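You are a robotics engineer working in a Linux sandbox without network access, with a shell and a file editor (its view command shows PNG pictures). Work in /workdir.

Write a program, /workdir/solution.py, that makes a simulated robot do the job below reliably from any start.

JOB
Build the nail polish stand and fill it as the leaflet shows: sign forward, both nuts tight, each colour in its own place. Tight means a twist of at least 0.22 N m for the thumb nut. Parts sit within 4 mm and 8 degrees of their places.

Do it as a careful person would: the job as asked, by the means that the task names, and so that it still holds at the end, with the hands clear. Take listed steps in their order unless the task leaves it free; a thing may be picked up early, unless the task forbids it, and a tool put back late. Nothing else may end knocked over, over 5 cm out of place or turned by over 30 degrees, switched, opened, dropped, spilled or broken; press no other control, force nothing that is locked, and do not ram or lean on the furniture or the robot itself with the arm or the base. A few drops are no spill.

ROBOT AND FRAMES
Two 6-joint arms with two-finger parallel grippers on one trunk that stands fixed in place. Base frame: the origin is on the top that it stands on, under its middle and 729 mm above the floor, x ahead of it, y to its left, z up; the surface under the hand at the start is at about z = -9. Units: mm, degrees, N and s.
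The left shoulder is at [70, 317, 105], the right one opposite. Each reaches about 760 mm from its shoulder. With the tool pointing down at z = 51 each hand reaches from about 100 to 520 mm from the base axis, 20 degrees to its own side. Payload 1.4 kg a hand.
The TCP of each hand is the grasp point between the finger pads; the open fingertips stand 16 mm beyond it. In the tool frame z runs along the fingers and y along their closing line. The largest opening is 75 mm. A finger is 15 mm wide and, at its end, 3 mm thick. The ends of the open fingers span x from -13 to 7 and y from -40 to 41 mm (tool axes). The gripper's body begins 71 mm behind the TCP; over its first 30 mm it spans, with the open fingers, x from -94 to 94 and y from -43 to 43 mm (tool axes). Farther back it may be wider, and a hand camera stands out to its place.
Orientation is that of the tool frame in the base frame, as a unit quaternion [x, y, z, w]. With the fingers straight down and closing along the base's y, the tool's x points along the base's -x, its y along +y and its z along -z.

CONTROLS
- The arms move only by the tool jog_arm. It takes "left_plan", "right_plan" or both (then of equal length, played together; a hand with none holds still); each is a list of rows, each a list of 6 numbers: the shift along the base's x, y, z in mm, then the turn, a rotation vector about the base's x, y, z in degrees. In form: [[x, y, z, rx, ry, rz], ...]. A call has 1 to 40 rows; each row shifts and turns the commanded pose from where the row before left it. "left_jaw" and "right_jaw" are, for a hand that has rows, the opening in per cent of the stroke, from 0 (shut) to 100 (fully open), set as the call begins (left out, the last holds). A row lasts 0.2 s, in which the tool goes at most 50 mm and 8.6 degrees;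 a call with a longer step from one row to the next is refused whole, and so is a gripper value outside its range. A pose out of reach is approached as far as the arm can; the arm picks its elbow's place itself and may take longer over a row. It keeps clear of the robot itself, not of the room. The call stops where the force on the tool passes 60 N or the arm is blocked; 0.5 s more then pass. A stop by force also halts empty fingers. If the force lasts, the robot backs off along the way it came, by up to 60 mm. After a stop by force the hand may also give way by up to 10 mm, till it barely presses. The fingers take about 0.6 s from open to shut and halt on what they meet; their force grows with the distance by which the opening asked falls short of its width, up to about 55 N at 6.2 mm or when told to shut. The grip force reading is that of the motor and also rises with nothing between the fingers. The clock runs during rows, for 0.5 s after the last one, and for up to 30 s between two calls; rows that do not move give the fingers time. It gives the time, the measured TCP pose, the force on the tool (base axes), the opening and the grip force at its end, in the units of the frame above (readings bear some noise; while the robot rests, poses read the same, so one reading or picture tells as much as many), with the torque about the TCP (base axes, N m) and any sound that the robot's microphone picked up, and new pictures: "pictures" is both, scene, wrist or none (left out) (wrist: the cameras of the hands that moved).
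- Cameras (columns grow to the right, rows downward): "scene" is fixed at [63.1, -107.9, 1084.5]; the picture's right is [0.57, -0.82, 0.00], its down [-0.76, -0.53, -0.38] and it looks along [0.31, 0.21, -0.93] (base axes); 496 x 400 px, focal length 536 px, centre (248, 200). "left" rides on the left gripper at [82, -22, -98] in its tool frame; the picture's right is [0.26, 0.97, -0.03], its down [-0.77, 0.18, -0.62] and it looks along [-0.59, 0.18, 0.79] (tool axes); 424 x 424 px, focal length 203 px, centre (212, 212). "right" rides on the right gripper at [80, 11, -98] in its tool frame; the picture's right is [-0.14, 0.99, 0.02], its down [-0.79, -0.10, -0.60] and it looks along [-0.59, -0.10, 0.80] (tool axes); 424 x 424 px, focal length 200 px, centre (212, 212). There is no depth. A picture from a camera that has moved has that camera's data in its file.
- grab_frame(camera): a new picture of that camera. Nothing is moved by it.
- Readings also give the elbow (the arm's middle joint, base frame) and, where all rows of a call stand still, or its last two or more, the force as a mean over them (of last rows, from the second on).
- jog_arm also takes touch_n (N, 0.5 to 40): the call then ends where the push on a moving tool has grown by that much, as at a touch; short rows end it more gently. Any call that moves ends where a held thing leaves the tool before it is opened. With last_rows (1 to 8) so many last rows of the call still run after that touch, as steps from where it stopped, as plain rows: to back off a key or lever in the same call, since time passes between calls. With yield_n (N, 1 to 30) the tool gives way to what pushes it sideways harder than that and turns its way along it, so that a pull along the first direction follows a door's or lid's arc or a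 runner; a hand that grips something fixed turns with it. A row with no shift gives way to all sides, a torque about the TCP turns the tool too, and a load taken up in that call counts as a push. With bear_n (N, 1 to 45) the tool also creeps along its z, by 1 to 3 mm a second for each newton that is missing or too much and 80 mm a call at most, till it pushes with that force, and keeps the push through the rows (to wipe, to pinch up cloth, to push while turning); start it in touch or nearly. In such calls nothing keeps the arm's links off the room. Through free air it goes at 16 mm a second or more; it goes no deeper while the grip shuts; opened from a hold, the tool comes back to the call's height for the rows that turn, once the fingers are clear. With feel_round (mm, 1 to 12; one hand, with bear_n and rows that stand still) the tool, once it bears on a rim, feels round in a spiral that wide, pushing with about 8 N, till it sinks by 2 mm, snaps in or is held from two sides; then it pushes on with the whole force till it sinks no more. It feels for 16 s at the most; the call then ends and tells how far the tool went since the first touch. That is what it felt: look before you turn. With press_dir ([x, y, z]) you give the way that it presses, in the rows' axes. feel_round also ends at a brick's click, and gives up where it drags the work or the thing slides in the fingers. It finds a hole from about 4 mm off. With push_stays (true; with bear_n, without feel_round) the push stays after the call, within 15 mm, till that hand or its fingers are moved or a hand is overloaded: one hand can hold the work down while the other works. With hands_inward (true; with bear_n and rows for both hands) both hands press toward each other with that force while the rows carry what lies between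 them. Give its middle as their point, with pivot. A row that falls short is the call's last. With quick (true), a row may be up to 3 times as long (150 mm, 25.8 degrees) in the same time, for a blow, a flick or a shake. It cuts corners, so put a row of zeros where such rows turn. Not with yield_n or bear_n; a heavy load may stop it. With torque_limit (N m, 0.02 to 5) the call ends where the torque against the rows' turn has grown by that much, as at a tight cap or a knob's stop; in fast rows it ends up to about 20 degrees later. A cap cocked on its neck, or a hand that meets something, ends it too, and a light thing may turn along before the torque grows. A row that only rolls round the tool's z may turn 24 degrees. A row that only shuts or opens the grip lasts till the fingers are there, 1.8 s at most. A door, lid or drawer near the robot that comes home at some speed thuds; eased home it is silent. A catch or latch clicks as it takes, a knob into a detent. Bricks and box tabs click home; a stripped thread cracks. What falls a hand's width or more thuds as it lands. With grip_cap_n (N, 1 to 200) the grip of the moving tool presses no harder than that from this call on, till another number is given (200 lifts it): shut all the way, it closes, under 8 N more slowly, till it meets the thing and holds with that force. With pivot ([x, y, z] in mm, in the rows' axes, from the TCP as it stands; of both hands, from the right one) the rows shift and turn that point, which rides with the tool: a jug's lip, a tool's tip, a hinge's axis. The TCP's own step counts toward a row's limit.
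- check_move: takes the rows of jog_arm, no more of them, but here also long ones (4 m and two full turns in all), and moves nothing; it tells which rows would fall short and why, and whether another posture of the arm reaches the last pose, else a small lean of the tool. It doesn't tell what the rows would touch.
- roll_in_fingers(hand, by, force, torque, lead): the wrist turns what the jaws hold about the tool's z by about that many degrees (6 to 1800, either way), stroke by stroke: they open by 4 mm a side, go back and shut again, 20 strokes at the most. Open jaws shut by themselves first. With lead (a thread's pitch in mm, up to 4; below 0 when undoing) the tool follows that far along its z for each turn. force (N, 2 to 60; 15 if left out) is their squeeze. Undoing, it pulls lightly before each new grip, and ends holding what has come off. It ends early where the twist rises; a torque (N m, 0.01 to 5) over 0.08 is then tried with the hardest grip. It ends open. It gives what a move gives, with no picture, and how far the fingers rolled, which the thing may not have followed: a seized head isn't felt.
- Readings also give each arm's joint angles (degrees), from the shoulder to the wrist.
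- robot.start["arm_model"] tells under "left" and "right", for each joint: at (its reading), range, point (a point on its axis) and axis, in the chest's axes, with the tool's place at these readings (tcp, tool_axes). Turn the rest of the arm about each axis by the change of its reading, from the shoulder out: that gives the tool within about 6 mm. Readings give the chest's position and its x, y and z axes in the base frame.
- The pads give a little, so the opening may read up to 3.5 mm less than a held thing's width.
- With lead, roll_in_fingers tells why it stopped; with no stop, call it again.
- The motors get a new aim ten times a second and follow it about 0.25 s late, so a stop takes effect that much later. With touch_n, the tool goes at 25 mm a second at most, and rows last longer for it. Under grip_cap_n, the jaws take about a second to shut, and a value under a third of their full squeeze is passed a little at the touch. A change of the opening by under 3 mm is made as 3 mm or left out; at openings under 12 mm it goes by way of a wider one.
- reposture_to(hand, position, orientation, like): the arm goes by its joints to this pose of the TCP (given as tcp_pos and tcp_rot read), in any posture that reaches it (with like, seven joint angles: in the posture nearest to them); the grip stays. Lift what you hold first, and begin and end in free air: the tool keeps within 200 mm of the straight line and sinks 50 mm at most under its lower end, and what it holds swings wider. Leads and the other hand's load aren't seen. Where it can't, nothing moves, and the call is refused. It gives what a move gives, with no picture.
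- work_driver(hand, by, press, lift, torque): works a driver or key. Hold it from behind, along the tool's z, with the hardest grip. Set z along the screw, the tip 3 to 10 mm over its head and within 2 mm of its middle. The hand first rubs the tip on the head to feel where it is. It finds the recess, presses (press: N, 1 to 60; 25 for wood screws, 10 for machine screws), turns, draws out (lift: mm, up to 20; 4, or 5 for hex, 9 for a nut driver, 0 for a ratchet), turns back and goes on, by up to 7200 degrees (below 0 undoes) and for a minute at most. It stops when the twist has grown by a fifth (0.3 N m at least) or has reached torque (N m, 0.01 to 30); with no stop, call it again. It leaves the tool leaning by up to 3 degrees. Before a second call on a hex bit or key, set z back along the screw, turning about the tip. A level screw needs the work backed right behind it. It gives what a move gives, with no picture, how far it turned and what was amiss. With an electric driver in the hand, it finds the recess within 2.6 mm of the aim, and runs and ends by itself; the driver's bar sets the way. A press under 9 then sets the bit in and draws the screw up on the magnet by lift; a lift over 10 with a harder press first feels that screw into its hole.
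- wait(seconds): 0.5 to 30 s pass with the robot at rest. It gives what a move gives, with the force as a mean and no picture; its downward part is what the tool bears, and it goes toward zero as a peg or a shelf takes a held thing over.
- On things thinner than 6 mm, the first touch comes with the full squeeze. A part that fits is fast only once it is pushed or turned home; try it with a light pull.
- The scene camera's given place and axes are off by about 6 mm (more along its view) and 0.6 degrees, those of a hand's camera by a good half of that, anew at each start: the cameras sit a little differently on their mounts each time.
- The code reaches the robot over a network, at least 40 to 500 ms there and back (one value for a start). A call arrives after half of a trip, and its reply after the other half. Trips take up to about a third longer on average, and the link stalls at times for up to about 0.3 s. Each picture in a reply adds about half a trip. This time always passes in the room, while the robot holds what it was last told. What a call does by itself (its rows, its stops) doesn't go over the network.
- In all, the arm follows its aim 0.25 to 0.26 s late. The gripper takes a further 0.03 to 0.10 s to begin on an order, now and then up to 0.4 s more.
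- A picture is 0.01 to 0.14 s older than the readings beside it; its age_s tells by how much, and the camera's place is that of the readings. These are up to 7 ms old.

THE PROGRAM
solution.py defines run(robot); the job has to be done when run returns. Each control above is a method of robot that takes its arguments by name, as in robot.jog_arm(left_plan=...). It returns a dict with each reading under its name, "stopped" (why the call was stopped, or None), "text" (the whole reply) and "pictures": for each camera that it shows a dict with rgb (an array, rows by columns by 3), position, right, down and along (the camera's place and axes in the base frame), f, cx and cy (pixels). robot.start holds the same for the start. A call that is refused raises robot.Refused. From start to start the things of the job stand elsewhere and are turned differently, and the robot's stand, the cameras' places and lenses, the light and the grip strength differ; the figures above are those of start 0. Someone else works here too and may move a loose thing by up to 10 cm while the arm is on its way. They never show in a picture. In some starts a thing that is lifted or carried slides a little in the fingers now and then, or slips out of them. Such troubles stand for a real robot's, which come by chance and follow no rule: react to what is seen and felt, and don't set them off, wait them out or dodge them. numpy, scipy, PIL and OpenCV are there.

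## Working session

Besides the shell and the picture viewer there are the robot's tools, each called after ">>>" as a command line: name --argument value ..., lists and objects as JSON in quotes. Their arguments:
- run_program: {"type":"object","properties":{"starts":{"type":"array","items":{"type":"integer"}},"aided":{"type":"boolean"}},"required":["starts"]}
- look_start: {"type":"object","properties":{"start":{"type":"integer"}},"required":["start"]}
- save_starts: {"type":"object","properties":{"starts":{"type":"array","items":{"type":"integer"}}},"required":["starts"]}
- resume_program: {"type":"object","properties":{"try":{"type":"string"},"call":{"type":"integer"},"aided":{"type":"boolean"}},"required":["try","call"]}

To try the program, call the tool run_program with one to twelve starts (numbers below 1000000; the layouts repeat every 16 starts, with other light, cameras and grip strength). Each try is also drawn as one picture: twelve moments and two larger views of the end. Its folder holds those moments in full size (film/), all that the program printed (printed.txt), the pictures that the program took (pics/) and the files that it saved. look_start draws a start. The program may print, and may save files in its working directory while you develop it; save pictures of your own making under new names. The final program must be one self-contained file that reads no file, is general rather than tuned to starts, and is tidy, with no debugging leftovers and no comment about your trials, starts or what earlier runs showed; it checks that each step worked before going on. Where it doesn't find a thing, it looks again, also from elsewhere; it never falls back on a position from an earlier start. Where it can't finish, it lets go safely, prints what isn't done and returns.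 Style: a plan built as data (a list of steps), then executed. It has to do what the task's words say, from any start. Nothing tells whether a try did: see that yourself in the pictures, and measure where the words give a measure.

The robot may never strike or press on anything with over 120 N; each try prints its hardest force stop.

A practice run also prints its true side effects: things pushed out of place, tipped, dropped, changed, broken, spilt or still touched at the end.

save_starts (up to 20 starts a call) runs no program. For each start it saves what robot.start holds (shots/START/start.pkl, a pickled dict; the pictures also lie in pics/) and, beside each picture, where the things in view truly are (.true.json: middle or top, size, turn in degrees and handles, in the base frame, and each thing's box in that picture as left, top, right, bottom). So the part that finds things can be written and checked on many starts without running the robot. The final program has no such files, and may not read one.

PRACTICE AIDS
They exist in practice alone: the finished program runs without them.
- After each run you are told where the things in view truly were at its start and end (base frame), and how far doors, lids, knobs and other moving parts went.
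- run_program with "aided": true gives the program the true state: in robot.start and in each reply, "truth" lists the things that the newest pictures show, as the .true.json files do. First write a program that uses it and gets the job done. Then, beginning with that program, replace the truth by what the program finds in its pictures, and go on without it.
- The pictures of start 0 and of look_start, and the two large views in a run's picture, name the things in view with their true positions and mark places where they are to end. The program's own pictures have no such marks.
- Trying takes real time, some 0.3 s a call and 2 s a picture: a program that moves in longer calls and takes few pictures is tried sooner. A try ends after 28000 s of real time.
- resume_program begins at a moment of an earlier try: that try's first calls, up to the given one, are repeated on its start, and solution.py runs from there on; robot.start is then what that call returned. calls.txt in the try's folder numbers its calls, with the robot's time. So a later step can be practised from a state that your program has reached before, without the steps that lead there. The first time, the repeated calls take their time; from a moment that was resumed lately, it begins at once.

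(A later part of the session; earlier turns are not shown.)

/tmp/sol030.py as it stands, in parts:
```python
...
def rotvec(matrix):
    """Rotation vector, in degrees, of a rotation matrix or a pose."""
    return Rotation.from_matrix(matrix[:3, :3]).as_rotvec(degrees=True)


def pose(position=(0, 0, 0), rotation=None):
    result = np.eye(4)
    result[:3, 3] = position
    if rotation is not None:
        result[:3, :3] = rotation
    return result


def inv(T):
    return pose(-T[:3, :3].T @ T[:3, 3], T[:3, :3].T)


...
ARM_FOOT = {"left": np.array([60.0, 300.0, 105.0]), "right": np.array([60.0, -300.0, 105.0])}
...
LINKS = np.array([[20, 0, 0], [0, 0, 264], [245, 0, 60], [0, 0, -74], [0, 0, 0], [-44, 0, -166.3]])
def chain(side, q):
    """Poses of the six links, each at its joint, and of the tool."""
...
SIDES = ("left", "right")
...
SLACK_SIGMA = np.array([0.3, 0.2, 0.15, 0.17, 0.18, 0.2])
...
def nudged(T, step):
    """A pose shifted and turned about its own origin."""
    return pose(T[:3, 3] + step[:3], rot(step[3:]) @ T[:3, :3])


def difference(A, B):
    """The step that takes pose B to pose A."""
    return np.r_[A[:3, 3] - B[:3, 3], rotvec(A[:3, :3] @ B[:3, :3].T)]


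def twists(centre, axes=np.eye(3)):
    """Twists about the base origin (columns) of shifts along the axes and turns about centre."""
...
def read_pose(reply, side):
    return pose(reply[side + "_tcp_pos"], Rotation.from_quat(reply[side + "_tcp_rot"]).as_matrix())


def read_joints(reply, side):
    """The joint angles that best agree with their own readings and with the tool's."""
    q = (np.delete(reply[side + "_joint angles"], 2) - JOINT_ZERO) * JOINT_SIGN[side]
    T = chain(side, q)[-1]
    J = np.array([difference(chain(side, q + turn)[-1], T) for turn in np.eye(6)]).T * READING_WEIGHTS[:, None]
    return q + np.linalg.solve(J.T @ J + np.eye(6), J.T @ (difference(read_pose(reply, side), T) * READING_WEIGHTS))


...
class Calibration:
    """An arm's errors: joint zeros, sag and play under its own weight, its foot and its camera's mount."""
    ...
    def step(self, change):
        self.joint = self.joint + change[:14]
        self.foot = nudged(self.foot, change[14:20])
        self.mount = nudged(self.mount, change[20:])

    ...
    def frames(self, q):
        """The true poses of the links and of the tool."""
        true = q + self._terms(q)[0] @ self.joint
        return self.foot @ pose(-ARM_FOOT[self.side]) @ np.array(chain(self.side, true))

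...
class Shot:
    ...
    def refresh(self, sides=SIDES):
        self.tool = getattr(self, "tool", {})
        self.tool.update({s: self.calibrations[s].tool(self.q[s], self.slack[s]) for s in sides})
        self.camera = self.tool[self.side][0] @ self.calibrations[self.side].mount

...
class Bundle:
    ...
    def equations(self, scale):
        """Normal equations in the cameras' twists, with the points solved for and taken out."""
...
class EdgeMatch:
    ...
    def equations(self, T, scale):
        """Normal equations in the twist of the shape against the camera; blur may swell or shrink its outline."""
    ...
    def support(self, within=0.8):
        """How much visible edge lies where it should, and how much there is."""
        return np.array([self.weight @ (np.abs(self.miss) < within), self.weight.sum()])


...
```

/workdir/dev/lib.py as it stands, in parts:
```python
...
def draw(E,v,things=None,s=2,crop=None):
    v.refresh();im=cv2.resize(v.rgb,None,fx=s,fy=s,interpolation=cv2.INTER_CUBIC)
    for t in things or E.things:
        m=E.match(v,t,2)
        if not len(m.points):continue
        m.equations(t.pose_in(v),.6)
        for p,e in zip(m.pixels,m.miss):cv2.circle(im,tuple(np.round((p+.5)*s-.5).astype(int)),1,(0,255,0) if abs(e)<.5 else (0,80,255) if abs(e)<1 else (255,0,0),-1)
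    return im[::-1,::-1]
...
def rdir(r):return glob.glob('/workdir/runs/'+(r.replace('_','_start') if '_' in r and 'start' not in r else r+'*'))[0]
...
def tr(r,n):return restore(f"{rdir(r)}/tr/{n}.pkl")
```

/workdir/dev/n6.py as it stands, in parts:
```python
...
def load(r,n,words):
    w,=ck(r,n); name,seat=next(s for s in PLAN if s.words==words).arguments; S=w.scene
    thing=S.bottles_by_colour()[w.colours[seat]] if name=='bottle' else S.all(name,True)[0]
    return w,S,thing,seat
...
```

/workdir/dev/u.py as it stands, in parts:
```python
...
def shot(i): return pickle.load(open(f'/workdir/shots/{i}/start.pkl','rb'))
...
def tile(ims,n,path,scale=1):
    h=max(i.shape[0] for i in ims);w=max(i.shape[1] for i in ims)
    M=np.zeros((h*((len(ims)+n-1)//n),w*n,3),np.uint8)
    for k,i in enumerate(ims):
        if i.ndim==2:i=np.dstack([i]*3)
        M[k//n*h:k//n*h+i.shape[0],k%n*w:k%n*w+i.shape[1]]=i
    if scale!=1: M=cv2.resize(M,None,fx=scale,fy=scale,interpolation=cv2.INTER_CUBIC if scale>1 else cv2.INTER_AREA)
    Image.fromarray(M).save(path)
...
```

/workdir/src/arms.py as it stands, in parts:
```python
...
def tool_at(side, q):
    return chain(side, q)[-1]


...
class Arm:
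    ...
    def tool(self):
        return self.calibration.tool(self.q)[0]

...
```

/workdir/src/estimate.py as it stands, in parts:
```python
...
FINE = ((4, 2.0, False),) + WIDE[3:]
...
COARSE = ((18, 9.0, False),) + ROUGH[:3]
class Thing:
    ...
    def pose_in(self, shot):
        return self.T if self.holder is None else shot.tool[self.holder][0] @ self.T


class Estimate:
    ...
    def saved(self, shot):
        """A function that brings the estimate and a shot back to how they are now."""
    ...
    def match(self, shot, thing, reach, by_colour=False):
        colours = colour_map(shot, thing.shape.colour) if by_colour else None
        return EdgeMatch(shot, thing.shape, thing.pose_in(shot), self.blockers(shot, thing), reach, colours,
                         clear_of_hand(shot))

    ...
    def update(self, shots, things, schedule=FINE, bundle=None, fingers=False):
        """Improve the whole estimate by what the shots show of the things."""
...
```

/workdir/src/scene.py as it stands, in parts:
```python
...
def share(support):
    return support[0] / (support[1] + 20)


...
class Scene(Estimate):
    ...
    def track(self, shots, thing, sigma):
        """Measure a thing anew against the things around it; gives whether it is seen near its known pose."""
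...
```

```bash
cd /workdir && grep -n "^LIFT\|LIFT =" src/*.py; awk '$1>=203 && $1<=213' runs/034_start184/friction.txt ;  awk '$1>=160 && $1<=172' runs/034_start183/friction.txt; cd dev; cat > c6.py <<'E'
from lib import *
run=sys.argv[1]
for n in sys.argv[2:]:
    E,S,t,sig=tr(run,n);B0=E.base.T
    E.track(S,t,sig)
    T=inv(E.base.T)@t.pose_in(S[0])
    print(n,'base on bench',difference(inv(E.bench)@E.base.T,pose()),t.name,T[:3,3],rotvec(T[:3,:3]),'slack',S[0].slack['right'],S[0].slack['left'])
E
python c6.py 034_184 206 211 212 213 215 217;python c6.py 034_183 163 168 170 172 174
```

```text
src/grasps.py:9:LIFT = 26.0
205 417 fr r -19.08 11.89 23.72 -29.59 54.81 97.22 -0.17 -0.87 -1.28 1.16 -0.05 0.40 -0.70 -1.00 -1.00 1.00 -0.92 0.73 0.11 -0.09 -0.21 -0.02 0.32 -0.25 0.01 -0.95 -1.57 2.50 0.00 -0.02
208 424 fr r 50.00 33.00 -35.42 -43.62 31.93 25.71 0.19 0.43 -0.92 -0.93 -0.03 -0.47 1.00 1.00 1.00 -1.00 -1.00 -1.00 -0.02 -0.35 -0.67 -1.38 0.37 -0.40 5.28 4.42 0.43 -9.78 -1.07 -5.29
210 426 fr l -0.78 -38.91 23.18 -28.78 -19.59 24.10 1.00 0.30 -0.95 -0.19 -1.28 -1.03 1.00 1.00 -1.00 -1.00 -1.00 -1.00 0.74 -0.58 -0.12 0.37 -0.76 -0.64 24.35 3.90 -7.28 -2.75 -22.11 -24.61
212 430 fr r 50.41 32.80 -34.99 -44.38 30.38 24.78 0.63 -1.12 -0.11 -3.13 0.50 -0.28 1.00 -1.00 1.00 -1.00 -1.00 -1.00 0.44 -0.15 0.50 -3.04 0.69 0.04 0.41 -0.71 1.72 -1.41 -0.40 -0.40
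162 358 fr r -9.28 14.73 15.80 -25.99 34.20 95.28 -0.10 -0.94 -0.93 0.73 -0.23 0.17 -0.92 -1.00 -1.00 1.00 -1.00 0.95 0.03 -0.27 -0.37 0.35 0.01 0.02 0.00 -0.73 -1.73 2.45 0.00 -0.00
165 368 fr r 57.90 38.93 -38.39 -32.90 15.61 20.97 0.26 0.89 -1.31 -0.52 -0.25 -0.39 1.00 1.00 -1.00 -1.00 -1.00 -1.00 -0.05 0.35 -0.48 -0.27 -0.05 0.14 2.87 6.20 -2.75 -8.83 -6.10 -1.33
167 370 fr l -111.33 -54.41 43.69 -9.81 66.16 105.61 0.24 -0.92 0.67 -0.66 0.54 -1.65 -1.00 -1.00 1.00 1.00 1.00 -1.00 0.42 -0.63 0.37 -0.99 0.14 -1.02 -11.09 -8.89 7.85 6.64 8.83 -1.15
169 375 fr r 57.50 41.91 -41.30 -32.70 15.83 22.51 0.09 -0.76 0.24 -0.99 0.18 -0.46 1.00 -1.00 1.00 -1.00 -1.00 -1.00 -0.18 -0.17 0.38 -0.58 0.40 -0.02 0.41 -0.81 2.27 -1.87 -0.41 -0.41
170 377 fr r 56.82 42.69 -42.42 -32.02 17.13 22.58 -0.07 -0.46 -0.16 -1.20 -0.59 0.16 1.00 -1.00 1.00 -1.00 -1.00 -1.00 -0.27 0.21 -0.18 -0.56 -0.53 0.62 0.41 -0.71 1.75 -1.44 -0.40 -0.41
206 base on bench [ 0.12 -0.13  0.    0.    0.01  0.14] sign [  92.16 -456.47   18.  ] [ -0.21  -0.53 -15.05] slack [-0.05  0.03  0.02 -0.08 -0.06  0.06] [-0.26 -0.13  0.09  0.04  0.21  0.26]
211 base on bench [0.51 1.44 0.   0.   0.01 0.05] sign [ 65.41  -8.24 161.29] [-2.11  1.68  0.16] slack [-0.25  0.02 -0.01 -0.02  0.1   0.04] [-0.19 -0.07  0.04  0.02  0.06  0.04]
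212 base on bench [0.51 1.34 0.   0.   0.01 0.04] sign [ 66.51  -7.37 159.89] [-2.51  1.51 -1.15] slack [-0.3   0.03  0.07  0.06  0.09  0.06] [-0.24 -0.05  0.02  0.02  0.07  0.06]
213 base on bench [ 0.46  0.8   0.    0.    0.01 -0.  ] sign [ 66.57  -6.43 160.86] [-1.97  0.69 -1.03] slack [-0.28 -0.    0.06  0.05  0.06  0.16] [-0.25 -0.06  0.03  0.02  0.08  0.07]
215 base on bench [0.67 0.79 0.   0.   0.01 0.2 ] sign [ 66.7   -5.04 160.14] [-2.47  0.71 -1.48] slack [-0.29 -0.03  0.08  0.09 -0.02  0.18] [-0.22 -0.03  0.01  0.04  0.03  0.02]
217 base on bench [4.57 6.89 0.   0.   0.01 3.1 ] sign [ 63.6   -5.17 161.41] [-1.76  0.87 -3.26] slack [-0.31 -0.08  0.1   0.13  0.01  0.13] [-0.2   0.   -0.01  0.05  0.01  0.01]
163 base on bench [ 0.33 -0.48 -0.   -0.    0.01  0.08] shelf [ 132.88 -448.73   17.09] [-0.08  0.24  0.88] slack [-0.02  0.03 -0.08 -0.02 -0.09  0.01] [-0.51  0.15  0.13 -0.04  0.21  0.16]
168 base on bench [ 9.83  3.28  0.   -0.    0.01  0.76] shelf [ 18.61  -7.89 103.26] [-0.34  0.4  -0.91] slack [-0.29 -0.13 -0.05  0.09 -0.02  0.22] [ 0.08 -0.03 -0.1  -0.09 -0.06  0.27]
170 base on bench [ 0.53 -0.47  0.   -0.    0.01  0.16] shelf [35.35  4.28 91.76] [-0.37  1.22  1.11] slack [ 0.15 -0.05 -0.03  0.14 -0.02  0.15] [ 0.09 -0.04 -0.11 -0.08 -0.08  0.26]
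172 base on bench [ 9.62  3.29  0.   -0.    0.01  0.74] shelf [27.62 -3.14 92.34] [ 0.61 -0.38 -0.75] slack [-0.1  -0.15 -0.02  0.21 -0.04 -0.04] [ 0.08 -0.06 -0.13 -0.05 -0.1   0.25]
174 base on bench [ 5.38  3.31 -0.   -0.    0.01  3.06] shelf [32.41 -1.79 90.41] [-0.63  1.91 -1.79] slack [ 0.17 -0.13 -0.01  0.16 -0.02  0.12] [ 0.1  -0.05 -0.1  -0.07 -0.09  0.27]
```

```bash
cd /workdir/dev; cat > c7.py <<'E'
from lib import *
E,S,t,sig=tr('034_183',168)
things=[x for x in E.things if not x.holder];shot=S[0];cov=E.covariance;begin=E.saved(shot)
for k in (0,1,2,4,8):
    begin();E.covariance=cov.copy();at=E.offset[shot.side]+26
    E.covariance[at:at+6,at:at+6]+=np.diag((k*SLACK_SIGMA)**2)
    s=E.update([shot],things,COARSE);print(k,share(sum(s.values())),shot.slack[shot.side],{x.name:v for x,v in s.items() if v[1]})
tile([draw(E,v) for v in S],2,'/workdir/v/a.png',.7)
E
python c7.py; cd ..; grep -h peck runs/034_*/log.txt | python -c "
import sys,re,numpy as np
m=[]
for l in sys.stdin:
    v=np.array(re.search(r'\[(.*?)\]',l).group(1).split(),float).reshape(-1,3);m.append(np.abs(v[:,:2]).max())
print(len(m),np.histogram(m,[0,1,2,3,4,5,6,8,99])[0])"; grep -c ALIGN runs/034_*/log.txt | tr '\n' ' '; grep ALIGN runs/034_*/log.txt | grep -v start189 | awk 'NF>9' | sed 's/runs.034_start//;s/.log.txt//'
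```

```text
0 0.5535824569232655 [-0.12  0.04  0.22 -0.2  -0.43  0.46] {'base': array([ 95.32, 133.32]), 'side': array([38.04, 87.95]), 'shelf': array([117.26, 257.56]), 'bottle': array([6.7 , 8.99])}
1 0.545289817968081 [-0.13  0.13  0.24 -0.19 -0.46  0.59] {'base': array([ 95.22, 133.27]), 'side': array([38.39, 87.93]), 'shelf': array([130.88, 258.44]), 'bottle': array([4.34, 8.51])}
2 0.5523681096504958 [-0.2   0.34  0.19 -0.09 -0.46  0.85] {'base': array([ 95.62, 135.19]), 'side': array([33.27, 87.88]), 'shelf': array([147.86, 259.29]), 'bottle': array([5.02, 8.5 ])}
4 0.5723521749953703 [-0.56  0.87 -0.12  0.47 -0.45  1.72] {'base': array([ 93.5 , 134.98]), 'side': array([29.23, 87.68]), 'shelf': array([146.93, 258.97]), 'bottle': array([7.54, 8.94])}
8 0.6434550780743984 [-2.02  1.92 -0.72  2.6  -0.1   4.76] {'base': array([ 78.66, 136.75]), 'side': array([27.16, 85.65]), 'shelf': array([131.89, 259.21]), 'bottle': array([7.52, 8.91])}
283 [193  69   8   6   1   0   2   4]
runs/034_start177/log.txt:8 runs/034_start178/log.txt:1 runs/034_start179/log.txt:1 runs/034_start180/log.txt:6 runs/034_start181/log.txt:2 runs/034_start182/log.txt:0 runs/034_start183/log.txt:9 runs/034_start184/log.txt:7 runs/034_start185/log.txt:0 runs/034_start186/log.txt:0 runs/034_start189/log.txt:270 runs/034_start190/log.txt:6 177:74 175 ALIGN left [0.64 0.62 0.61 0.58 0.54] 515.83
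177:77 181 ALIGN left [0.7  0.68 0.66 0.65 0.66] 547.89
177:83 194 ALIGN left [0.68 0.66 0.64 0.62 0.59] 651.55
177:638 1292 ALIGN left [0.67 0.64 0.65 0.61 0.59] 497.80
177:667 1350 ALIGN left [0.69 0.67 0.65 0.62 0.59] 482.33
177:711 1460 ALIGN left [0.66 0.65 0.63 0.6  0.59] 385.09
177:736 1518 ALIGN left [0.54 0.5  0.48 0.45 0.44] 131.19
178:407 783 ALIGN right [0.64 0.62 0.29 0.34 0.67] 378.01
180:93 194 ALIGN right [0.68 0.66 0.65 0.62 0.63] 494.18
180:395 783 ALIGN right [0.61 0.59 0.23 0.19 0.52] 354.88
180:398 786 ALIGN right [0.58 0.57 0.21 0.16 0.59] 336.48
180:400 794 ALIGN right [0.6  0.57 0.61 0.5  0.72] 346.48
183:168 371 ALIGN left [0.52 0.53 0.5  0.49 0.78] 1032.94
183:168 371 ALIGN right [0.47 0.41 0.4  0.25 0.44] 391.29
183:170 377 ALIGN right [0.39 0.38 0.37 0.39 0.79] 409.67
183:172 384 ALIGN left [0.34 0.32 0.3  0.25 0.78] 1033.38
183:172 384 ALIGN right [0.43 0.41 0.28 0.26 0.35] 411.69
183:174 388 ALIGN left [0.57 0.55 0.65 0.34 0.67] 1031.30
183:174 388 ALIGN right [0.39 0.31 0.36 0.37 0.45] 432.30
183:183 414 ALIGN left [0.43 0.41 0.39 0.34 0.8 ] 1183.84
184:211 427 ALIGN left [0.63 0.61 0.6  0.57 0.73] 821.18
184:217 439 ALIGN left [0.41 0.39 0.31 0.19 0.77] 874.36
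184:219 443 ALIGN left [0.33 0.31 0.19 0.16 0.25] 873.05
184:219 443 ALIGN right [0.49 0.48 0.44 0.4  0.43] 632.34
184:225 456 ALIGN left [0.24 0.21 0.25 0.19 0.27] 1174.19
184:227 460 ALIGN left [0.56 0.54 0.52 0.5  0.69] 1023.35
184:705 1312 ALIGN left [0.7  0.68 0.66 0.64 0.64] 554.41
190:167 407 ALIGN right [0.43 0.48 0.41 0.33 0.43] 241.18
190:170 411 ALIGN right [0.5  0.47 0.42 0.37 0.42] 190.83
190:176 421 ALIGN right [0.63 0.62 0.53 0.47 0.57] 253.32
190:212 500 ALIGN right [0.49 0.47 0.53 0.35 0.52] 170.04
190:222 515 ALIGN right [0.52 0.51 0.56 0.43 0.53] 167.57
```

View /workdir/v/a.png

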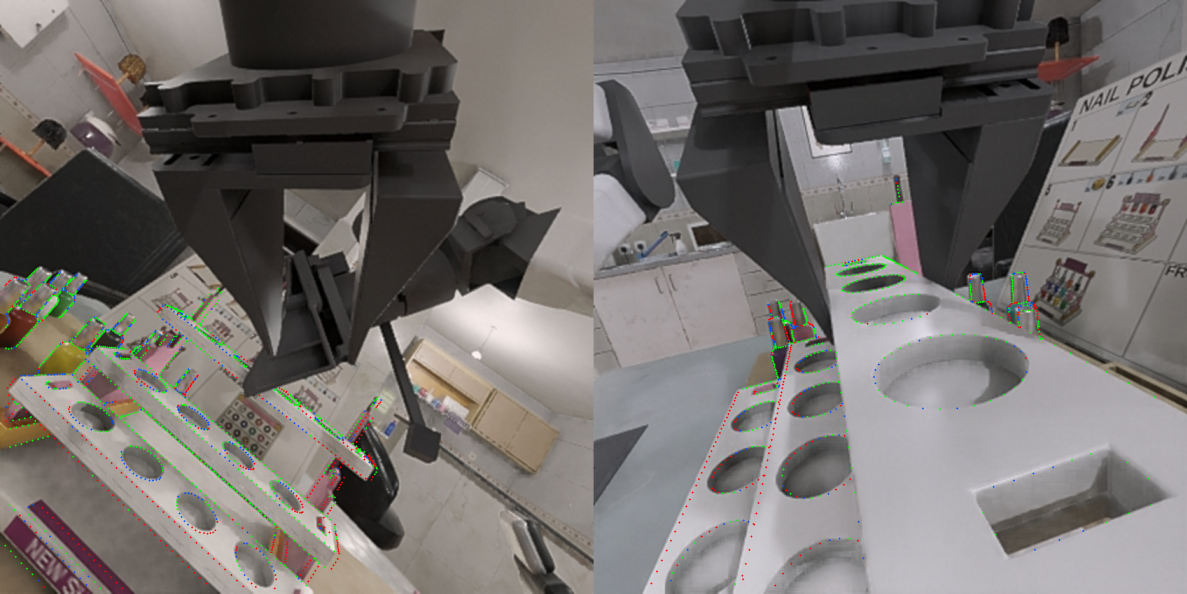

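```bash
cd /workdir/dev; cat ../src/kin.py | sed -n 1,104p; cat > k1.py <<'E'
# free camera fits of all distinct shots of a run -> /tmp/bulk/k_RUN.pkl
from lib import *
for run in sys.argv[1:]:
    out=[];last={}
    for n in sorted(int(x.split('/')[-1][:-4]) for x in glob.glob(rdir(run)+'/tr/*')):
        E,S,t,sig=tr(run,n)
        for v in S:
            q=v.q[v.side]
            if v.side in last and np.abs(q-last[v.side]).max()<4:continue
            last[v.side]=q;v.refresh();C0=v.camera.copy()
            things=[x for x in E.things if not x.holder and x is not t]
            for reach,scale,_ in COARSE+FINE[1:]:
                ms=[(x,E.match(v,x,reach)) for x in things];ms=[(x,m) for x,m in ms if len(m.points)>3]
                for _ in range(3):
                    J=-twists(v.camera[:3,3]);P=np.diag([.01]*3+[.3]*3);H=P.copy();g=P@difference(v.camera,C0)
                    for x,m in ms:
                        c,s=m.equations(x.T,scale);H+=J.T@c@J;g+=J.T@s
                    v.camera=nudged(v.camera,-np.linalg.solve(H,g))
            sup=sum((m.support() for x,m in ms),np.zeros(2))
            if share(sup)>.68:out.append(dict(n=n,side=v.side,q=q,C=v.camera,H=H,C0=C0,held=any(x.holder==v.side for x in E.things)))
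    pickle.dump((out,{s:(c.joint,c.foot,c.mount) for s,c in E.calibration.items()}),open('/tmp/bulk/k_%s.pkl'%run,'wb'));print(run,len(out),flush=True)
E
(python k1.py 034_183 034_180 034_185 034_181 & python k1.py 034_190 034_184 034_186 034_179; wait)
```

```text
import collections
import contextlib
import functools
import itertools
import math
import time

import cv2
import numpy as np
from scipy import linalg, ndimage, optimize, sparse, spatial
from scipy.spatial.transform import Rotation

# ---------------------------------------------------------------- poses

EX, EY, EZ = np.eye(3)


def rot(vector):
    """Rotation matrix of a rotation vector given in degrees."""
    return cv2.Rodrigues(np.radians(np.asarray(vector, float)))[0]


def rotvec(matrix):
    """Rotation vector, in degrees, of a rotation matrix or a pose."""
    return Rotation.from_matrix(matrix[:3, :3]).as_rotvec(degrees=True)


def pose(position=(0, 0, 0), rotation=None):
    result = np.eye(4)
    result[:3, 3] = position
    if rotation is not None:
        result[:3, :3] = rotation
    return result


def inv(T):
    return pose(-T[:3, :3].T @ T[:3, 3], T[:3, :3].T)


def apply(T, points):
    return np.asarray(points, float) @ T[:3, :3].T + T[:3, 3]


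def shifted(T, shift):
    return pose(T[:3, 3] + shift, T[:3, :3])


def unit(vector):
    return np.asarray(vector, float) / max(np.linalg.norm(vector), 1e-12)


def wrap(angle, period=360.0):
    return (angle + period / 2) % period - period / 2


def yaw_of(T):
    return math.degrees(math.atan2(T[1, 0] - T[0, 1], T[0, 0] + T[1, 1]))


def hand_turn(yaw, lean=0.0, roll=0.0):
    """Tool axes: fingers down, leaning away from the camera by lean, then turned by yaw."""
    return rot(EZ * yaw) @ rot(EX * roll) @ rot(-EY * lean) @ np.diag([-1.0, 1.0, -1.0])


# ---------------------------------------------------------------- arm kinematics

ARM_FOOT = {"left": np.array([60.0, 300.0, 105.0]), "right": np.array([60.0, -300.0, 105.0])}
JOINT_SIGN = {"left": np.array([-1, 1, 1, 1, 1, 1.0]), "right": np.array([1, 1, 1, 1, -1, -1.0])}
JOINT_ZERO = np.array([0, 0, 90, 90, 90, 0.0])
JOINT_LOW = np.array([-148, -88, -88, -178, -88, -118.0])
JOINT_HIGH = np.array([148, 118, 85, -2, 88, 118.0])
JOINT_AXES = (EZ, EY, EY, EY, EX, EZ)
LINKS = np.array([[20, 0, 0], [0, 0, 264], [245, 0, 60], [0, 0, -74], [0, 0, 0], [-44, 0, -166.3]])


def chain(side, q):
    """Poses of the six links, each at its joint, and of the tool."""
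    T, frames = pose(ARM_FOOT[side]), []
    for angle, axis, link in zip(q, JOINT_AXES, LINKS):
        T = T @ pose(rotation=rot(axis * angle))
        frames.append(T)
        T = T @ pose(link)
    return frames + [T @ pose(rotation=hand_turn(0))]


def joints_for(side, T):
    """Joint angles for a tool pose, and how much farther the arm could stretch."""
    R = T[:3, :3] @ np.diag([-1.0, 1.0, -1.0])
    wrist = T[:3, 3] - R @ LINKS[5] - ARM_FOOT[side]
    swing = math.atan2(wrist[1], wrist[0])
    M = rot(-EZ * math.degrees(swing)) @ R
    pitch = math.atan2(M[0, 2], M[2, 2])
    q5 = math.asin(max(-1.0, min(1.0, -M[1, 2])))
    q6 = math.atan2(M[1, 0], M[1, 1])
    out = math.hypot(wrist[0], wrist[1]) + 74 * math.sin(pitch) - 20
    up = wrist[2] + 74 * math.cos(pitch)
    upper, fore, span = 264.0, math.hypot(245, 60), math.hypot(out, up)
    spare = upper + fore - 6 - span
    span = max(30.0, min(span, upper + fore - 0.01))
    q2 = math.atan2(out, up) - math.acos((upper ** 2 + span ** 2 - fore ** 2) / (2 * upper * span))
    bend = math.acos((span ** 2 - upper ** 2 - fore ** 2) / (2 * upper * fore))
    q3 = bend - math.atan2(245, 60)
    q = np.degrees([swing, q2, q3, pitch - q2 - q3, q5, q6])
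    return q, spare
034_190 156
034_183 155
034_180 145
034_184 149
034_185 149
034_186 160
034_181 140
034_179 138
```

```bash
cd /workdir/dev; cat > k2.py <<'E'
from lib import *
import lib
L0=LINKS.copy()
EXTRA={'none':[], 'link':[(0,0),(0,1),(1,2),(2,0),(3,2),(3,0),(4,1)]}
class C(Calibration):
    def __init__(s,side,v):s.side=side;s.joint,s.foot,s.mount=v;s.slack=np.zeros(6)
def fit(D,side,v,kind):
    c=C(side,v);ex=EXTRA.get(kind,[]);n=len(ex) or (6 if kind in('gear',) else 2 if kind=='flex' else 0);x=np.zeros(n);moved=np.zeros(26)
    for it in range(4):
        lib.LINKS[:]=L0
        for k,ij in enumerate(ex):lib.LINKS[ij]+=x[k]
        P=np.diag(np.r_[Calibration.SIGMA*np.r_[np.ones(17),4,4,np.ones(7)],np.full(n,5.)]**-2);H=P.copy();g=P@np.r_[moved,x];chi=[];R=[]
        for d in D:
            extra=x*d['q']/100 if kind=='gear' else np.zeros(6)
            T,J=c.tool(d['q'],extra);cam=T@c.mount;A=np.linalg.inv(twists(cam[:3,3]));F=c.frames(d['q'])
            Js=A@J[:,20:]
            Jx=Js*d['q']/100 if kind=='gear' else np.array([np.r_[F[i][:3,j],0,0,0] for i,j in ex]).reshape(-1,6).T
            Jc=np.hstack([A@J[:,:20],A@twists(cam[:3,3],T[:3,:3]),Jx]);r=difference(cam,d['C'])
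            W=np.linalg.inv(4*np.linalg.inv(d['H'])+Js*SLACK_SIGMA**2@Js.T*.5+np.diag([.3**2]*3+[.03**2]*3));e=r@W@r;chi.append(e);R.append(r);W=W/(1+e/40)
            H+=Jc.T@W@Jc;g+=Jc.T@W@r
        st=-np.linalg.solve(H,g);c.step(st[:26]);moved+=st[:26];x+=st[26:]
    return c,x,np.array(chi),np.array(R),np.sqrt(np.diag(np.linalg.inv(H)))[26:]
if __name__=='__main__':
  for run in sys.argv[1:]:
    D,cal=pickle.load(open('/tmp/bulk/k_034_%s.pkl'%run,'rb'))
    for side in SIDES:
        d=[x for x in D if x['side']==side]
        for kind in ('none','link','gear'):
            c,x,chi,R,sd=fit(d,side,cal[side],kind)
            print(run,side[0],len(d),kind,'chi %.1f %.1f max %.0f'%(chi.mean(),np.median(chi),chi.max()),d[chi.argmax()]['n'],x.round(1),difference(c.foot,pose(ARM_FOOT[side])).round(1))
E
python k2.py 183 180 190 184
```

```text
183 l 97 none chi 5.3 1.6 max 303 168 [] [ 7.3  1.8 -4.2  0.1 -1.1  0. ]
183 l 97 link chi 5.0 1.6 max 297 168 [-1.3  0.   0.1  1.7 -0.2  0.1 -0.1] [ 7.2  1.7 -4.5  0.1 -1.1  0. ]
183 l 97 gear chi 5.2 1.6 max 304 168 [ 0.   0.   0.3  0.5  0.1 -0. ] [ 7.2  1.7 -3.9  0.1 -1.1  0. ]
183 r 58 none chi 7.1 1.3 max 282 170 [] [-6.5  0.1 -0.2 -0.1 -1.4 -0. ]
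183 r 58 link chi 7.0 1.1 max 279 170 [-0.9 -0.2  0.5  0.7 -0.8  0.1  0.2] [-6.5 -0.2 -0.9 -0.1 -1.4  0. ]
183 r 58 gear chi 7.0 1.0 max 282 170 [-0.1  0.2  0.3  0.4  0.3 -0. ] [-6.6 -0.2 -0.2 -0.1 -1.4  0. ]
180 l 89 none chi 3.1 1.3 max 47 45 [] [ 2.3  2.1 -3.5 -0.  -0.3  0. ]
180 l 89 link chi 3.0 1.2 max 41 45 [-1.1 -0.2 -0.2  0.7 -0.2  0.1 -0.4] [ 2.4  2.1 -3.3 -0.  -0.3  0. ]
180 l 89 gear chi 3.0 1.3 max 46 45 [ 0.  -0.1 -0.   0.3  0.1  0. ] [ 2.2  2.1 -3.2 -0.  -0.3  0. ]
180 r 56 none chi 2.2 1.6 max 10 412 [] [ 0.3 -2.3 -2.  -0.1 -0.9 -0. ]
180 r 56 link chi 2.0 1.4 max 10 412 [-1.2 -0.8 -0.7  1.2 -0.3  0.2  0.3] [ 0.1 -2.  -1.2 -0.1 -0.9 -0. ]
180 r 56 gear chi 2.1 1.5 max 11 412 [-0.2 -0.   0.1  0.5 -0.1 -0. ] [ 0.1 -2.5 -1.6 -0.1 -1.  -0. ]
190 l 126 none chi 3.4 1.4 max 148 447 [] [ 6.6  2.  -2.9 -0.1 -1.1  0. ]
190 l 126 link chi 3.3 1.3 max 149 447 [ 0.2  0.1  0.4  0.1 -0.1  0.3  0.1] [ 6.5  2.1 -2.8 -0.1 -1.1  0. ]
190 l 126 gear chi 3.3 1.3 max 149 447 [-0.   0.2  0.2  0.   0.4  0. ] [ 6.5  2.2 -2.8 -0.  -1.1  0. ]
190 r 30 none chi 12.1 3.5 max 110 167 [] [-4.1 -2.6  0.2 -0.  -0.8  0. ]
190 r 30 link chi 10.4 3.8 max 90 167 [2.1 0.8 1.  0.6 0.6 0.6 1.7] [-4.2 -4.9 -1.  -0.  -0.7  0. ]
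190 r 30 gear chi 11.7 3.3 max 104 167 [-0.1  0.3  0.5 -0.1  0.2 -0.1] [-4.1 -2.9 -0.5 -0.  -0.8  0. ]
184 l 90 none chi 2.2 1.2 max 45 438 [] [ 4.6  1.6 -4.1 -0.1 -1.   0. ]
184 l 90 link chi 2.1 1.1 max 46 438 [-0.5  0.3  0.1  0.9  0.8 -0.1 -0.2] [ 4.5  1.6 -4.6 -0.1 -1.   0. ]
184 l 90 gear chi 2.2 1.1 max 45 438 [-0.   0.3  0.1  0.4 -0.  -0.1] [ 4.6  1.6 -3.7 -0.1 -1.   0. ]
184 r 59 none chi 2.9 1.4 max 31 241 [] [-3.8 -1.3 -1.4  0.  -1.  -0. ]
184 r 59 link chi 2.8 1.3 max 30 241 [ 0.7 -0.4 -0.4 -0.1 -0.9  0.   0.5] [-3.9 -1.5 -1.1  0.  -1.  -0. ]
184 r 59 gear chi 2.8 1.3 max 31 241 [-0.2 -0.1  0.   0.2  0.1 -0. ] [-3.9 -1.5 -1.1  0.  -1.  -0. ]
```

```bash
cd /workdir/dev; cat > k3.py <<'E'
from k2 import *
for run in sys.argv[1:]:
    D,cal=pickle.load(open('/tmp/bulk/k_034_%s.pkl'%run,'rb'))
    for side in SIDES:
        d=[x for x in D if x['side']==side]
        c,x,chi,R,sd=fit(d,side,cal[side],'none')
        for k in np.flatnonzero((chi>35)|(np.abs([x['q'][0] for x in d])>100)):
            r=rp('034_'+run,d[k]['n']);q=read_joints(r,side)
            print(run,side[0],d[k]['n'],d[k]['q'].round(0),'chi %.0f'%chi[k],R[k].round(1),'was',difference(d[k]['C0'],d[k]['C'])[:3].round(1),'fk',np.abs(difference(tool_at(side,q),read_pose(r,side))).max().round(1),d[k]['held'])
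E
python k3.py 183 180 190 184 185 186 181 179
```

```text
183 l 123 [-123.  -14.   50.  -23.   62.   87.] chi 20 [-0.4 -0.9  3.1 -0.2  0.4  0. ] was [ 1.1 -1.   4.5] fk 0.1 False
183 l 168 [-111.  -54.   44.  -10.   66.  106.] chi 303 [ 9.9  0.8 -1.6  0.2 -0.3  0.5] was [ 9.5  0.3 -2.4] fk 0.1 False
183 r 170 [ 57.  43. -42. -32.  17.  23.] chi 282 [-11.1  -4.9   1.   -0.   -0.5  -1.4] was [-10.9  -5.6   1.5] fk 0.1 True
180 l 45 [ -41.  -56.   56.  -38.  -18. -104.] chi 47 [ 1.2  0.5 -7.  -1.2  0.4 -0.2] was [ 1.  -0.5 -7.2] fk 0.1 False
190 l 447 [ 13. -23.  19. -24.   0.   1.] chi 148 [ 2.4 -4.7 -1.   0.9  0.4  0.5] was [ 2.8 -4.7 -1. ] fk 0.1 False
190 r 167 [ 20.  42. -30.  -9.   8.  82.] chi 110 [ 1.3  3.   8.6 -1.4  3.6 -0.3] was [-0.8  3.4  8.9] fk 0.1 False
190 r 170 [ 20.  42. -23. -15.   9.  82.] chi 58 [-1.5  2.2  5.8 -1.1  2.  -0.4] was [-1.9  1.6  8.7] fk 0.1 False
190 r 222 [ 17.  51. -48.  -5.  13.  83.] chi 65 [-11.1   7.1   3.7   0.1  -0.5   0.8] was [-12.4   5.4   4.9] fk 0.1 True
184 l 438 [ -8. -18.  18. -33.  19.  29.] chi 45 [-0.9  2.3  0.6 -0.7 -0.2 -0.2] was [-0.7  2.6  0.6] fk 0.1 False
186 l 446 [-13.  -8.  10. -37.  -5.  -9.] chi 41 [-1.4 -2.8  0.5  0.3 -0.1  0.5] was [-1.5 -3.1  0.4] fk 0.0 False
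181 l 64 [-55.  10.  14. -54.  28.  38.] chi 45 [-0.6  3.3  2.8 -0.2  0.5 -0.6] was [0.3 3.5 2.8] fk 0.1 True
181 r 605 [ 35.  18. -19. -24.  28.  42.] chi 47 [-3.6  0.2 -0.8  0.   0.  -0.7] was [-3.8 -0.2 -0.5] fk 0.1 False
179 l 96 [-130.  -15.   37.   -9.   44.   96.] chi 3 [-0.7  1.   0.9 -0.2  0.1 -0.3] was [1.1 1.6 2.8] fk 0.1 False
179 l 121 [-113.  -28.   39.  -14.   60.  100.] chi 2 [ 0.3  0.2  0.7 -0.1  0.1  0.1] was [ 1.1 -0.4  0.8] fk 0.2 False
```

```bash
cd /workdir/dev; cat > k4.py <<'E'
from k2 import *
rows=[]
for run in sys.argv[1:]:
    D,cal=pickle.load(open('/tmp/bulk/k_034_%s.pkl'%run,'rb'))
    for side in SIDES:
        d=[x for x in D if x['side']==side]
        c,x,chi,R,sd=fit(d,side,cal[side],'none')
        for k in np.flatnonzero(np.array([x['q'][1] for x in d])<-42):
            F=chain(side,d[k]['q']);w=F[5][:3,3]-ARM_FOOT[side]
            rows.append((d[k]['q'][1],run,side[0],d[k]['n'],d[k]['q'].round(0),'chi %.0f'%chi[k],R[k].round(1),'wrist r %.0f'%np.hypot(*w[:2])))
for r in sorted(rows,key=lambda r:r[0]):print(*r[1:])
E
python k4.py 183 180 190 184 185 186 181 179 | head -40; grep -A22 "^#168 " ../runs/034_start183/replies.txt | cut -c1-200
```

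```text
181 l 125 [-81. -71.  60. -45.  35.  41.] chi 2 [-0.5  0.4 -0.7  0.1 -0.1 -0.1] wrist r 59
181 l 148 [-28. -69.  54. -43.  -1. -45.] chi 2 [ 0.5  0.   0.   0.2 -0.  -0.1] wrist r 59
180 l 45 [ -41.  -56.   56.  -38.  -18. -104.] chi 47 [ 1.2  0.5 -7.  -1.2  0.4 -0.2] wrist r 91
186 l 984 [-23. -56.  51. -58. -37. -35.] chi 4 [ 0.8  0.3 -0.4 -0.2  0.  -0.1] wrist r 108
183 l 168 [-111.  -54.   44.  -10.   66.  106.] chi 303 [ 9.9  0.8 -1.6  0.2 -0.3  0.5] wrist r 61
181 l 95 [-28. -49.  67. -60. -33. -86.] chi 5 [ 0.4 -0.9 -0.2 -0.4 -0.2 -0.2] wrist r 122
184 l 168 [-59. -49.  41. -22.  33.  83.] chi 3 [ 0.7  0.4  0.4  0.   0.2 -0.1] wrist r 92
186 l 85 [-87. -47.  52. -27.  35.  96.] chi 1 [ 0.2 -0.1  0.7 -0.1  0.1 -0. ] wrist r 104
179 l 172 [-43. -46.  39. -47.  12.   6.] chi 2 [-0.6  0.7 -0.2 -0.   0.   0. ] wrist r 124
184 l 238 [-31. -45.  15. -18.  23.  43.] chi 1 [ 0.   0.5 -0.4 -0.   0.  -0.1] wrist r 70
185 l 172 [-14. -45.  16. -10.   9. -72.] chi 1 [-0.1 -0.5 -0.7  0.  -0.1 -0.1] wrist r 66
183 l 191 [-91. -44.  32. -12.  33.  56.] chi 3 [ 0.8 -0.3 -0.1  0.3  0.   0.1] wrist r 94
190 l 847 [-20. -43.  43. -12.  24.  57.] chi 2 [ 0.1 -0.4  0.1  0.  -0.3  0.1] wrist r 102
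#168 jog_arm {'left_plan': 1, 'right_plan': 1, 'pictures': 'wrist'}
time_s: 370.8
left_tcp_pos: [145.9, 149.3, 198.8]
left_tcp_rot: [-0.056, 0.829, -0.312, 0.462]
left_force: [-0.4, -0.8, 1.0]
left_mean force: [0.3, 0.06, 0.78]
left_torque: [-0.01, 0.07, -0.03]
left_width: 32.4
left_finger_force: 0.1
left_joint angles: [111.3, -54.4, 0.0, 133.7, 80.2, 156.1, 105.6]
left_elbow: [131.1, 481.0, 259.1]
right_tcp_pos: [313.6, 159.9, 144.8]
right_tcp_rot: [-0.633, 0.711, 0.211, 0.22]
right_force: [-1.1, -2.1, -1.1]
right_mean force: [-1.1, -2.18, -1.63]
right_torque: [-0.02, 0.0, 0.03]
right_width: 41.8
right_finger_force: 55.0
right_joint angles: [57.9, 38.9, 0.0, 51.6, 57.1, 74.4, -21.0]
right_elbow: [158.9, -143.0, 310.0]
left joints allow a turn about the tool's z of: [70.0, -10.0]
right joints allow a turn about the tool's z of: [140.0, -100.0]
chest position: [-0.1, -0.2, 105.0]
```

```bash
cd /workdir; cat src/grasps.py
```

```text
# ---------------------------------------------------------------- choosing grips

Grip = collections.namedtuple("Grip", "T width opening cost")
Hold = collections.namedtuple("Hold", "cost turn away")
Hop = collections.namedtuple("Hop", "cost arm grip take leave goal")
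NO_HOLD = Hold(np.inf, None, None)
LIFT = 26.0
STROKE = 90.0
REGRIP_COST = 1.0


def side_grips():
    spots = ((-9, 46, 0.6), (6, 44, 0.2), (22, 50, 0), (24, 64, 0.2), (35, 74, 0.6), (67, 115, 2), (67, 132, 2.4))
    by_faces = [Grip(pose((x, 0, z), hand_turn(yaw, lean)), 6, opening, cost + abs(lean - 25) / 60 + yaw / 120 + 40 / opening)
                for x, z, cost in spots for yaw in (0, 180) for lean in range(-60, 71, 5) for opening in (20, 32)
                if x > 60 or lean * (90 - yaw) >= 0]
    across_post = [Grip(pose((67, 0, z), hand_turn(yaw, lean)), 16, 38, 5 + abs(lean - 25) / 60)
                   for z in (118, 132) for yaw in (-90, 90) for lean in range(-40, 91, 10)]
    lying_flat = [Grip(pose((67, 0, z), hand_turn(yaw, lean)) @ pose((0, 0, -17.5)), 16, 34, 9)
                  for z in (95, 110) for yaw in (-90, 90) for lean in (55, 60, 65, 75, 90, -75, -90)]
    return by_faces + across_post + lying_flat


def shelf_grips():
    return [Grip(pose((0, y, z), hand_turn(90, lean)), 42, opening, cost + abs(y) / 30 + abs(lean - 15) / 40 + 12 / (opening - 42))
            for z, cost in ((11, 0), (19.5, 3)) for y in (0, -20, -45, -70, -95, 30) for lean in range(-25, 56, 5)
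            for opening in (52, 60) if z < 15 or abs(y) < 50]


def sign_grips():
    return [Grip(pose((0, y, 29), hand_turn(yaw, lean)), 4.6, 26, abs(y) / 30 + abs(lean - 15) / 40)
            for y in (0, -25, 25, -50, 50) for yaw in (-90, 90) for lean in range(-45, 61, 5)]


def nut_grips():
    from_top = [Grip(pose((0, 0, 10), hand_turn(0, lean)) @ pose((0, 0, -11)), 24, opening, abs(lean - 20) / 20 + 12 / (opening - 25))
                for lean in range(0, 36, 5) for opening in (35, 45)]
    turning_over = [Grip(pose((0, 0, 8.3 + 2.2 * math.cos(math.radians(lean))), hand_turn(0, lean)) @ pose((0, 0, -12.5)), 24, 40, 2.5)
                    for lean in range(45, 350, 10)]
    return from_top + turning_over


def bottle_grips():
    by_cap = [Grip(pose((0, 0, 57), hand_turn(0, lean)) @ pose((0, 0, -3)), 14, 34, abs(lean - 20) / 50)
              for lean in (-60, -50, -40, -20, 0, 10, 20, 30, 35, 40, 45, 50, 60)]
    by_cap += [Grip(pose((0, 0, 57), hand_turn(yaw, lean)) @ pose((0, 0, -8)), 14, 28, 2.5 + abs(lean - 20) / 50)
               for lean in range(-30, 51, 10) for yaw in (0, 7.5)]
    by_body = [Grip(pose((0, 0, 20), hand_turn(0, lean)) @ pose((0, 0, -8)), 27.5, 46, 2 + abs(abs(lean) - 90) / 50)
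               for lean in (-130, -110, -90, -70, 70, 90, 110, 130)]
    return by_cap + by_body


GRIPS = {"side": side_grips(), "shelf": shelf_grips(), "sign": sign_grips(), "nut": nut_grips(), "bottle": bottle_grips()}
TILTS_TO_TAKE, TILTS_TO_FIT = {"sign": (0, -6, 6, -12, 12)}, {"sign": (0, -4, -8, -11)}
TILTS_TO_SET_DOWN = {"nut": (0, -10, 10)}
SYMMETRY = {"side": turns(1), "shelf": turns(2), "sign": turns(1), "nut": turns(24), "bottle": turns(24)}


class Station:
    """A pose of a thing at which it is taken or set down, with the cost of each grip there."""

    def __init__(self, thing, T, room, tilts=None):
        self.grips, self.T, self.room = GRIPS[thing.name], T, room
        self.turns = [(abs(tilt) / 3, pose(rotation=rot(EY * tilt)) @ turn)
                      for tilt in (tilts or {}).get(thing.name, [0]) for turn in SYMMETRY[thing.name]]
        self.itself = Obstacles([(thing.shape, T)])
        self.known = {}

    def hold(self, arm, grip):
        """The cost of a grip here, the turn of the thing onto itself that it takes, and the open hand's way out."""
        if (arm, id(grip)) not in self.known:
            choices, best = [], NO_HOLD
            for cost, turn in self.turns:
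                T = self.T @ turn @ grip.T
                if T[2, 2] < -0.2:
                    q, margin = arm.calibration.roughly_for(T)
                    if margin > 3:
                        margin = min(margin, arm.calibration.roughly_for(shifted(T, EZ * LIFT))[1] + 1)
                    if margin > 3:
                        awkward = (min(q[2] + 30, 0) / 10) ** 2 + (q[4] / 70) ** 2 + (q[5] / 130) ** 2
                        cost += 8 / margin + awkward + arm.misgiving(T)
                        choices.append((cost, turn, T, q))
            for cost, turn, T, q in sorted(choices, key=lambda choice: choice[0]):
                if cost + 0.5 < best.cost:
                    gap, away = self._way_out(arm, grip, T, q)
                    if gap > 0 and cost + 8 / (gap + 1) < best.cost:
                        best = Hold(cost + 8 / (gap + 1), turn, away)
            self.known[arm, id(grip)] = best
        return self.known[arm, id(grip)]

    def _way_out(self, arm, grip, T, q):
        balls = hand_balls(grip.opening, arm.calibration.mount)
        upper, placed = balls[:, 2] < -20, moved_balls(T, balls)

        def gap_at(shift):
            moved = placed + np.r_[shift, 0]
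            return min(self.room.gap(moved[upper]) - 3, 2 * self.room.gap(moved[~upper]), 3 * self.itself.gap(moved) - 12)

        best, here = (0, None), gap_at(np.zeros(3))
        if here > 0 and arm.gap(q, self.room, balls[-1:]) > 3:
            for way in (EZ, unit(EZ - T[:3, 2]), -T[:3, 2], unit(T[:3, 0] / 2 - T[:3, 2])):
                swept = np.vstack([moved_balls(T, gripper_balls(width)[:40]) for width in np.linspace(0, grip.opening, 4)])
                far = next((far for far in range(20, 110, 6) if self.itself.gap(swept + np.r_[way * far, 0]) > 10), None)
                if far and best[0] < here and arm.calibration.roughly_for(shifted(T, way * far))[1] > 2:
                    gap = min(here, *(gap_at(way * far * t) for t in (0.25, 0.5, 0.75, 1)))
                    best = max(best, (gap, way * far), key=lambda choice: choice[0])
        return best


def stop_at(thing, T, room):
    """The stations for setting a thing down at a pose and for taking it again."""
    station = Station(thing, T, room)
    return Station(thing, T, room, TILTS_TO_SET_DOWN) if thing.name in TILTS_TO_SET_DOWN else station, station


class InHand:
    """The station of a thing that an arm holds already."""

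    def __init__(self, arm):
        self.arm, self.known = arm, {}
        self.grips = [arm.grasp._replace(T=inv(arm.held.T), cost=0)]

    def hold(self, arm, grip):
        return Hold(0.7, pose(), None) if arm is self.arm and grip is self.grips[0] else NO_HOLD


def best_hop(arms, start, end):
    """The best way to carry a thing from one station to another in one grip, or None."""
    best = None
    first, second = (end, start) if len(end.known) > len(start.known) else (start, end)
    for grip, arm in itertools.product(sorted(start.grips, key=lambda grip: grip.cost), arms):
        limit = np.inf if best is None else best.cost
        if grip.cost + 1.4 < limit and grip.cost + first.hold(arm, grip).cost + 0.7 < limit:
            cost = grip.cost + first.hold(arm, grip).cost + second.hold(arm, grip).cost
            if cost < limit:
                best = Hop(cost, arm, grip, start.hold(arm, grip), end.hold(arm, grip), end.T)
    return best


def cost_of(hops):
    return sum(np.inf if hop is None else hop.cost + REGRIP_COST for hop in hops)


def best_hops(arms, start, end, stops):
    """The best way from one station to another that sets the thing down at one or two of the stops, or None."""
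    def cheapest(reached):
        """The cheapest few (hop, stop) pairs for each way up in which the thing rests there."""
        counts = collections.defaultdict(itertools.count)
        return [pair for pair in sorted(reached, key=lambda pair: pair[0].cost) if next(counts[round(pair[1].T[2, 2])]) < 12]

    best, found, outward, inward = [None], 0, [], []
    for arrival, departure in stops:
        hops = [best_hop(arms, start, arrival), best_hop(arms, departure, end)]
        for hop, stop, reached in zip(hops, (departure, arrival), (outward, inward)):
            if hop:
                reached.append((hop, stop))
        best, found = min(best, hops, key=cost_of), found + all(hops)
        if found >= 6:
            break
    if not found:
        for first, one in cheapest(outward):
            best = min([best] + [[first, best_hop(arms, one, two), last] for last, two in cheapest(inward)], key=cost_of)
            if all(best):
                break
    return best if all(best) else None


def best_stroke(arms, T, room):
    """The arm, the grip and the yaw from which a nut at this pose is best turned clockwise by a stroke."""
    choices, yaws = [], np.arange(0, -360, -7.5)
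    for arm, grip in itertools.product(arms, [grip for grip in GRIPS["nut"] if grip.opening < 40]):
        balls, ease = hand_balls(grip.opening, arm.calibration.mount), []
        for yaw in yaws:
            tool = pose(T[:3, 3], rot(EZ * yaw)) @ grip.T
            q, margin = arm.calibration.roughly_for(shifted(tool, EZ * 14))
            gap = min(room.gap(moved_balls(tool, balls[balls[:, 2] < 5])), arm.gap(q, room, balls[-1:])) if margin > 0 else 0
            ease.append(min(margin, 1.5 * gap, 12) - abs(q[1] - 10) / 20)
        choices += [(np.roll(ease, -k)[:round(STROKE / 7.5) + 1].min(), arm, grip, yaw) for k, yaw in enumerate(yaws)]
    return max(choices, key=lambda choice: choice[0])
```

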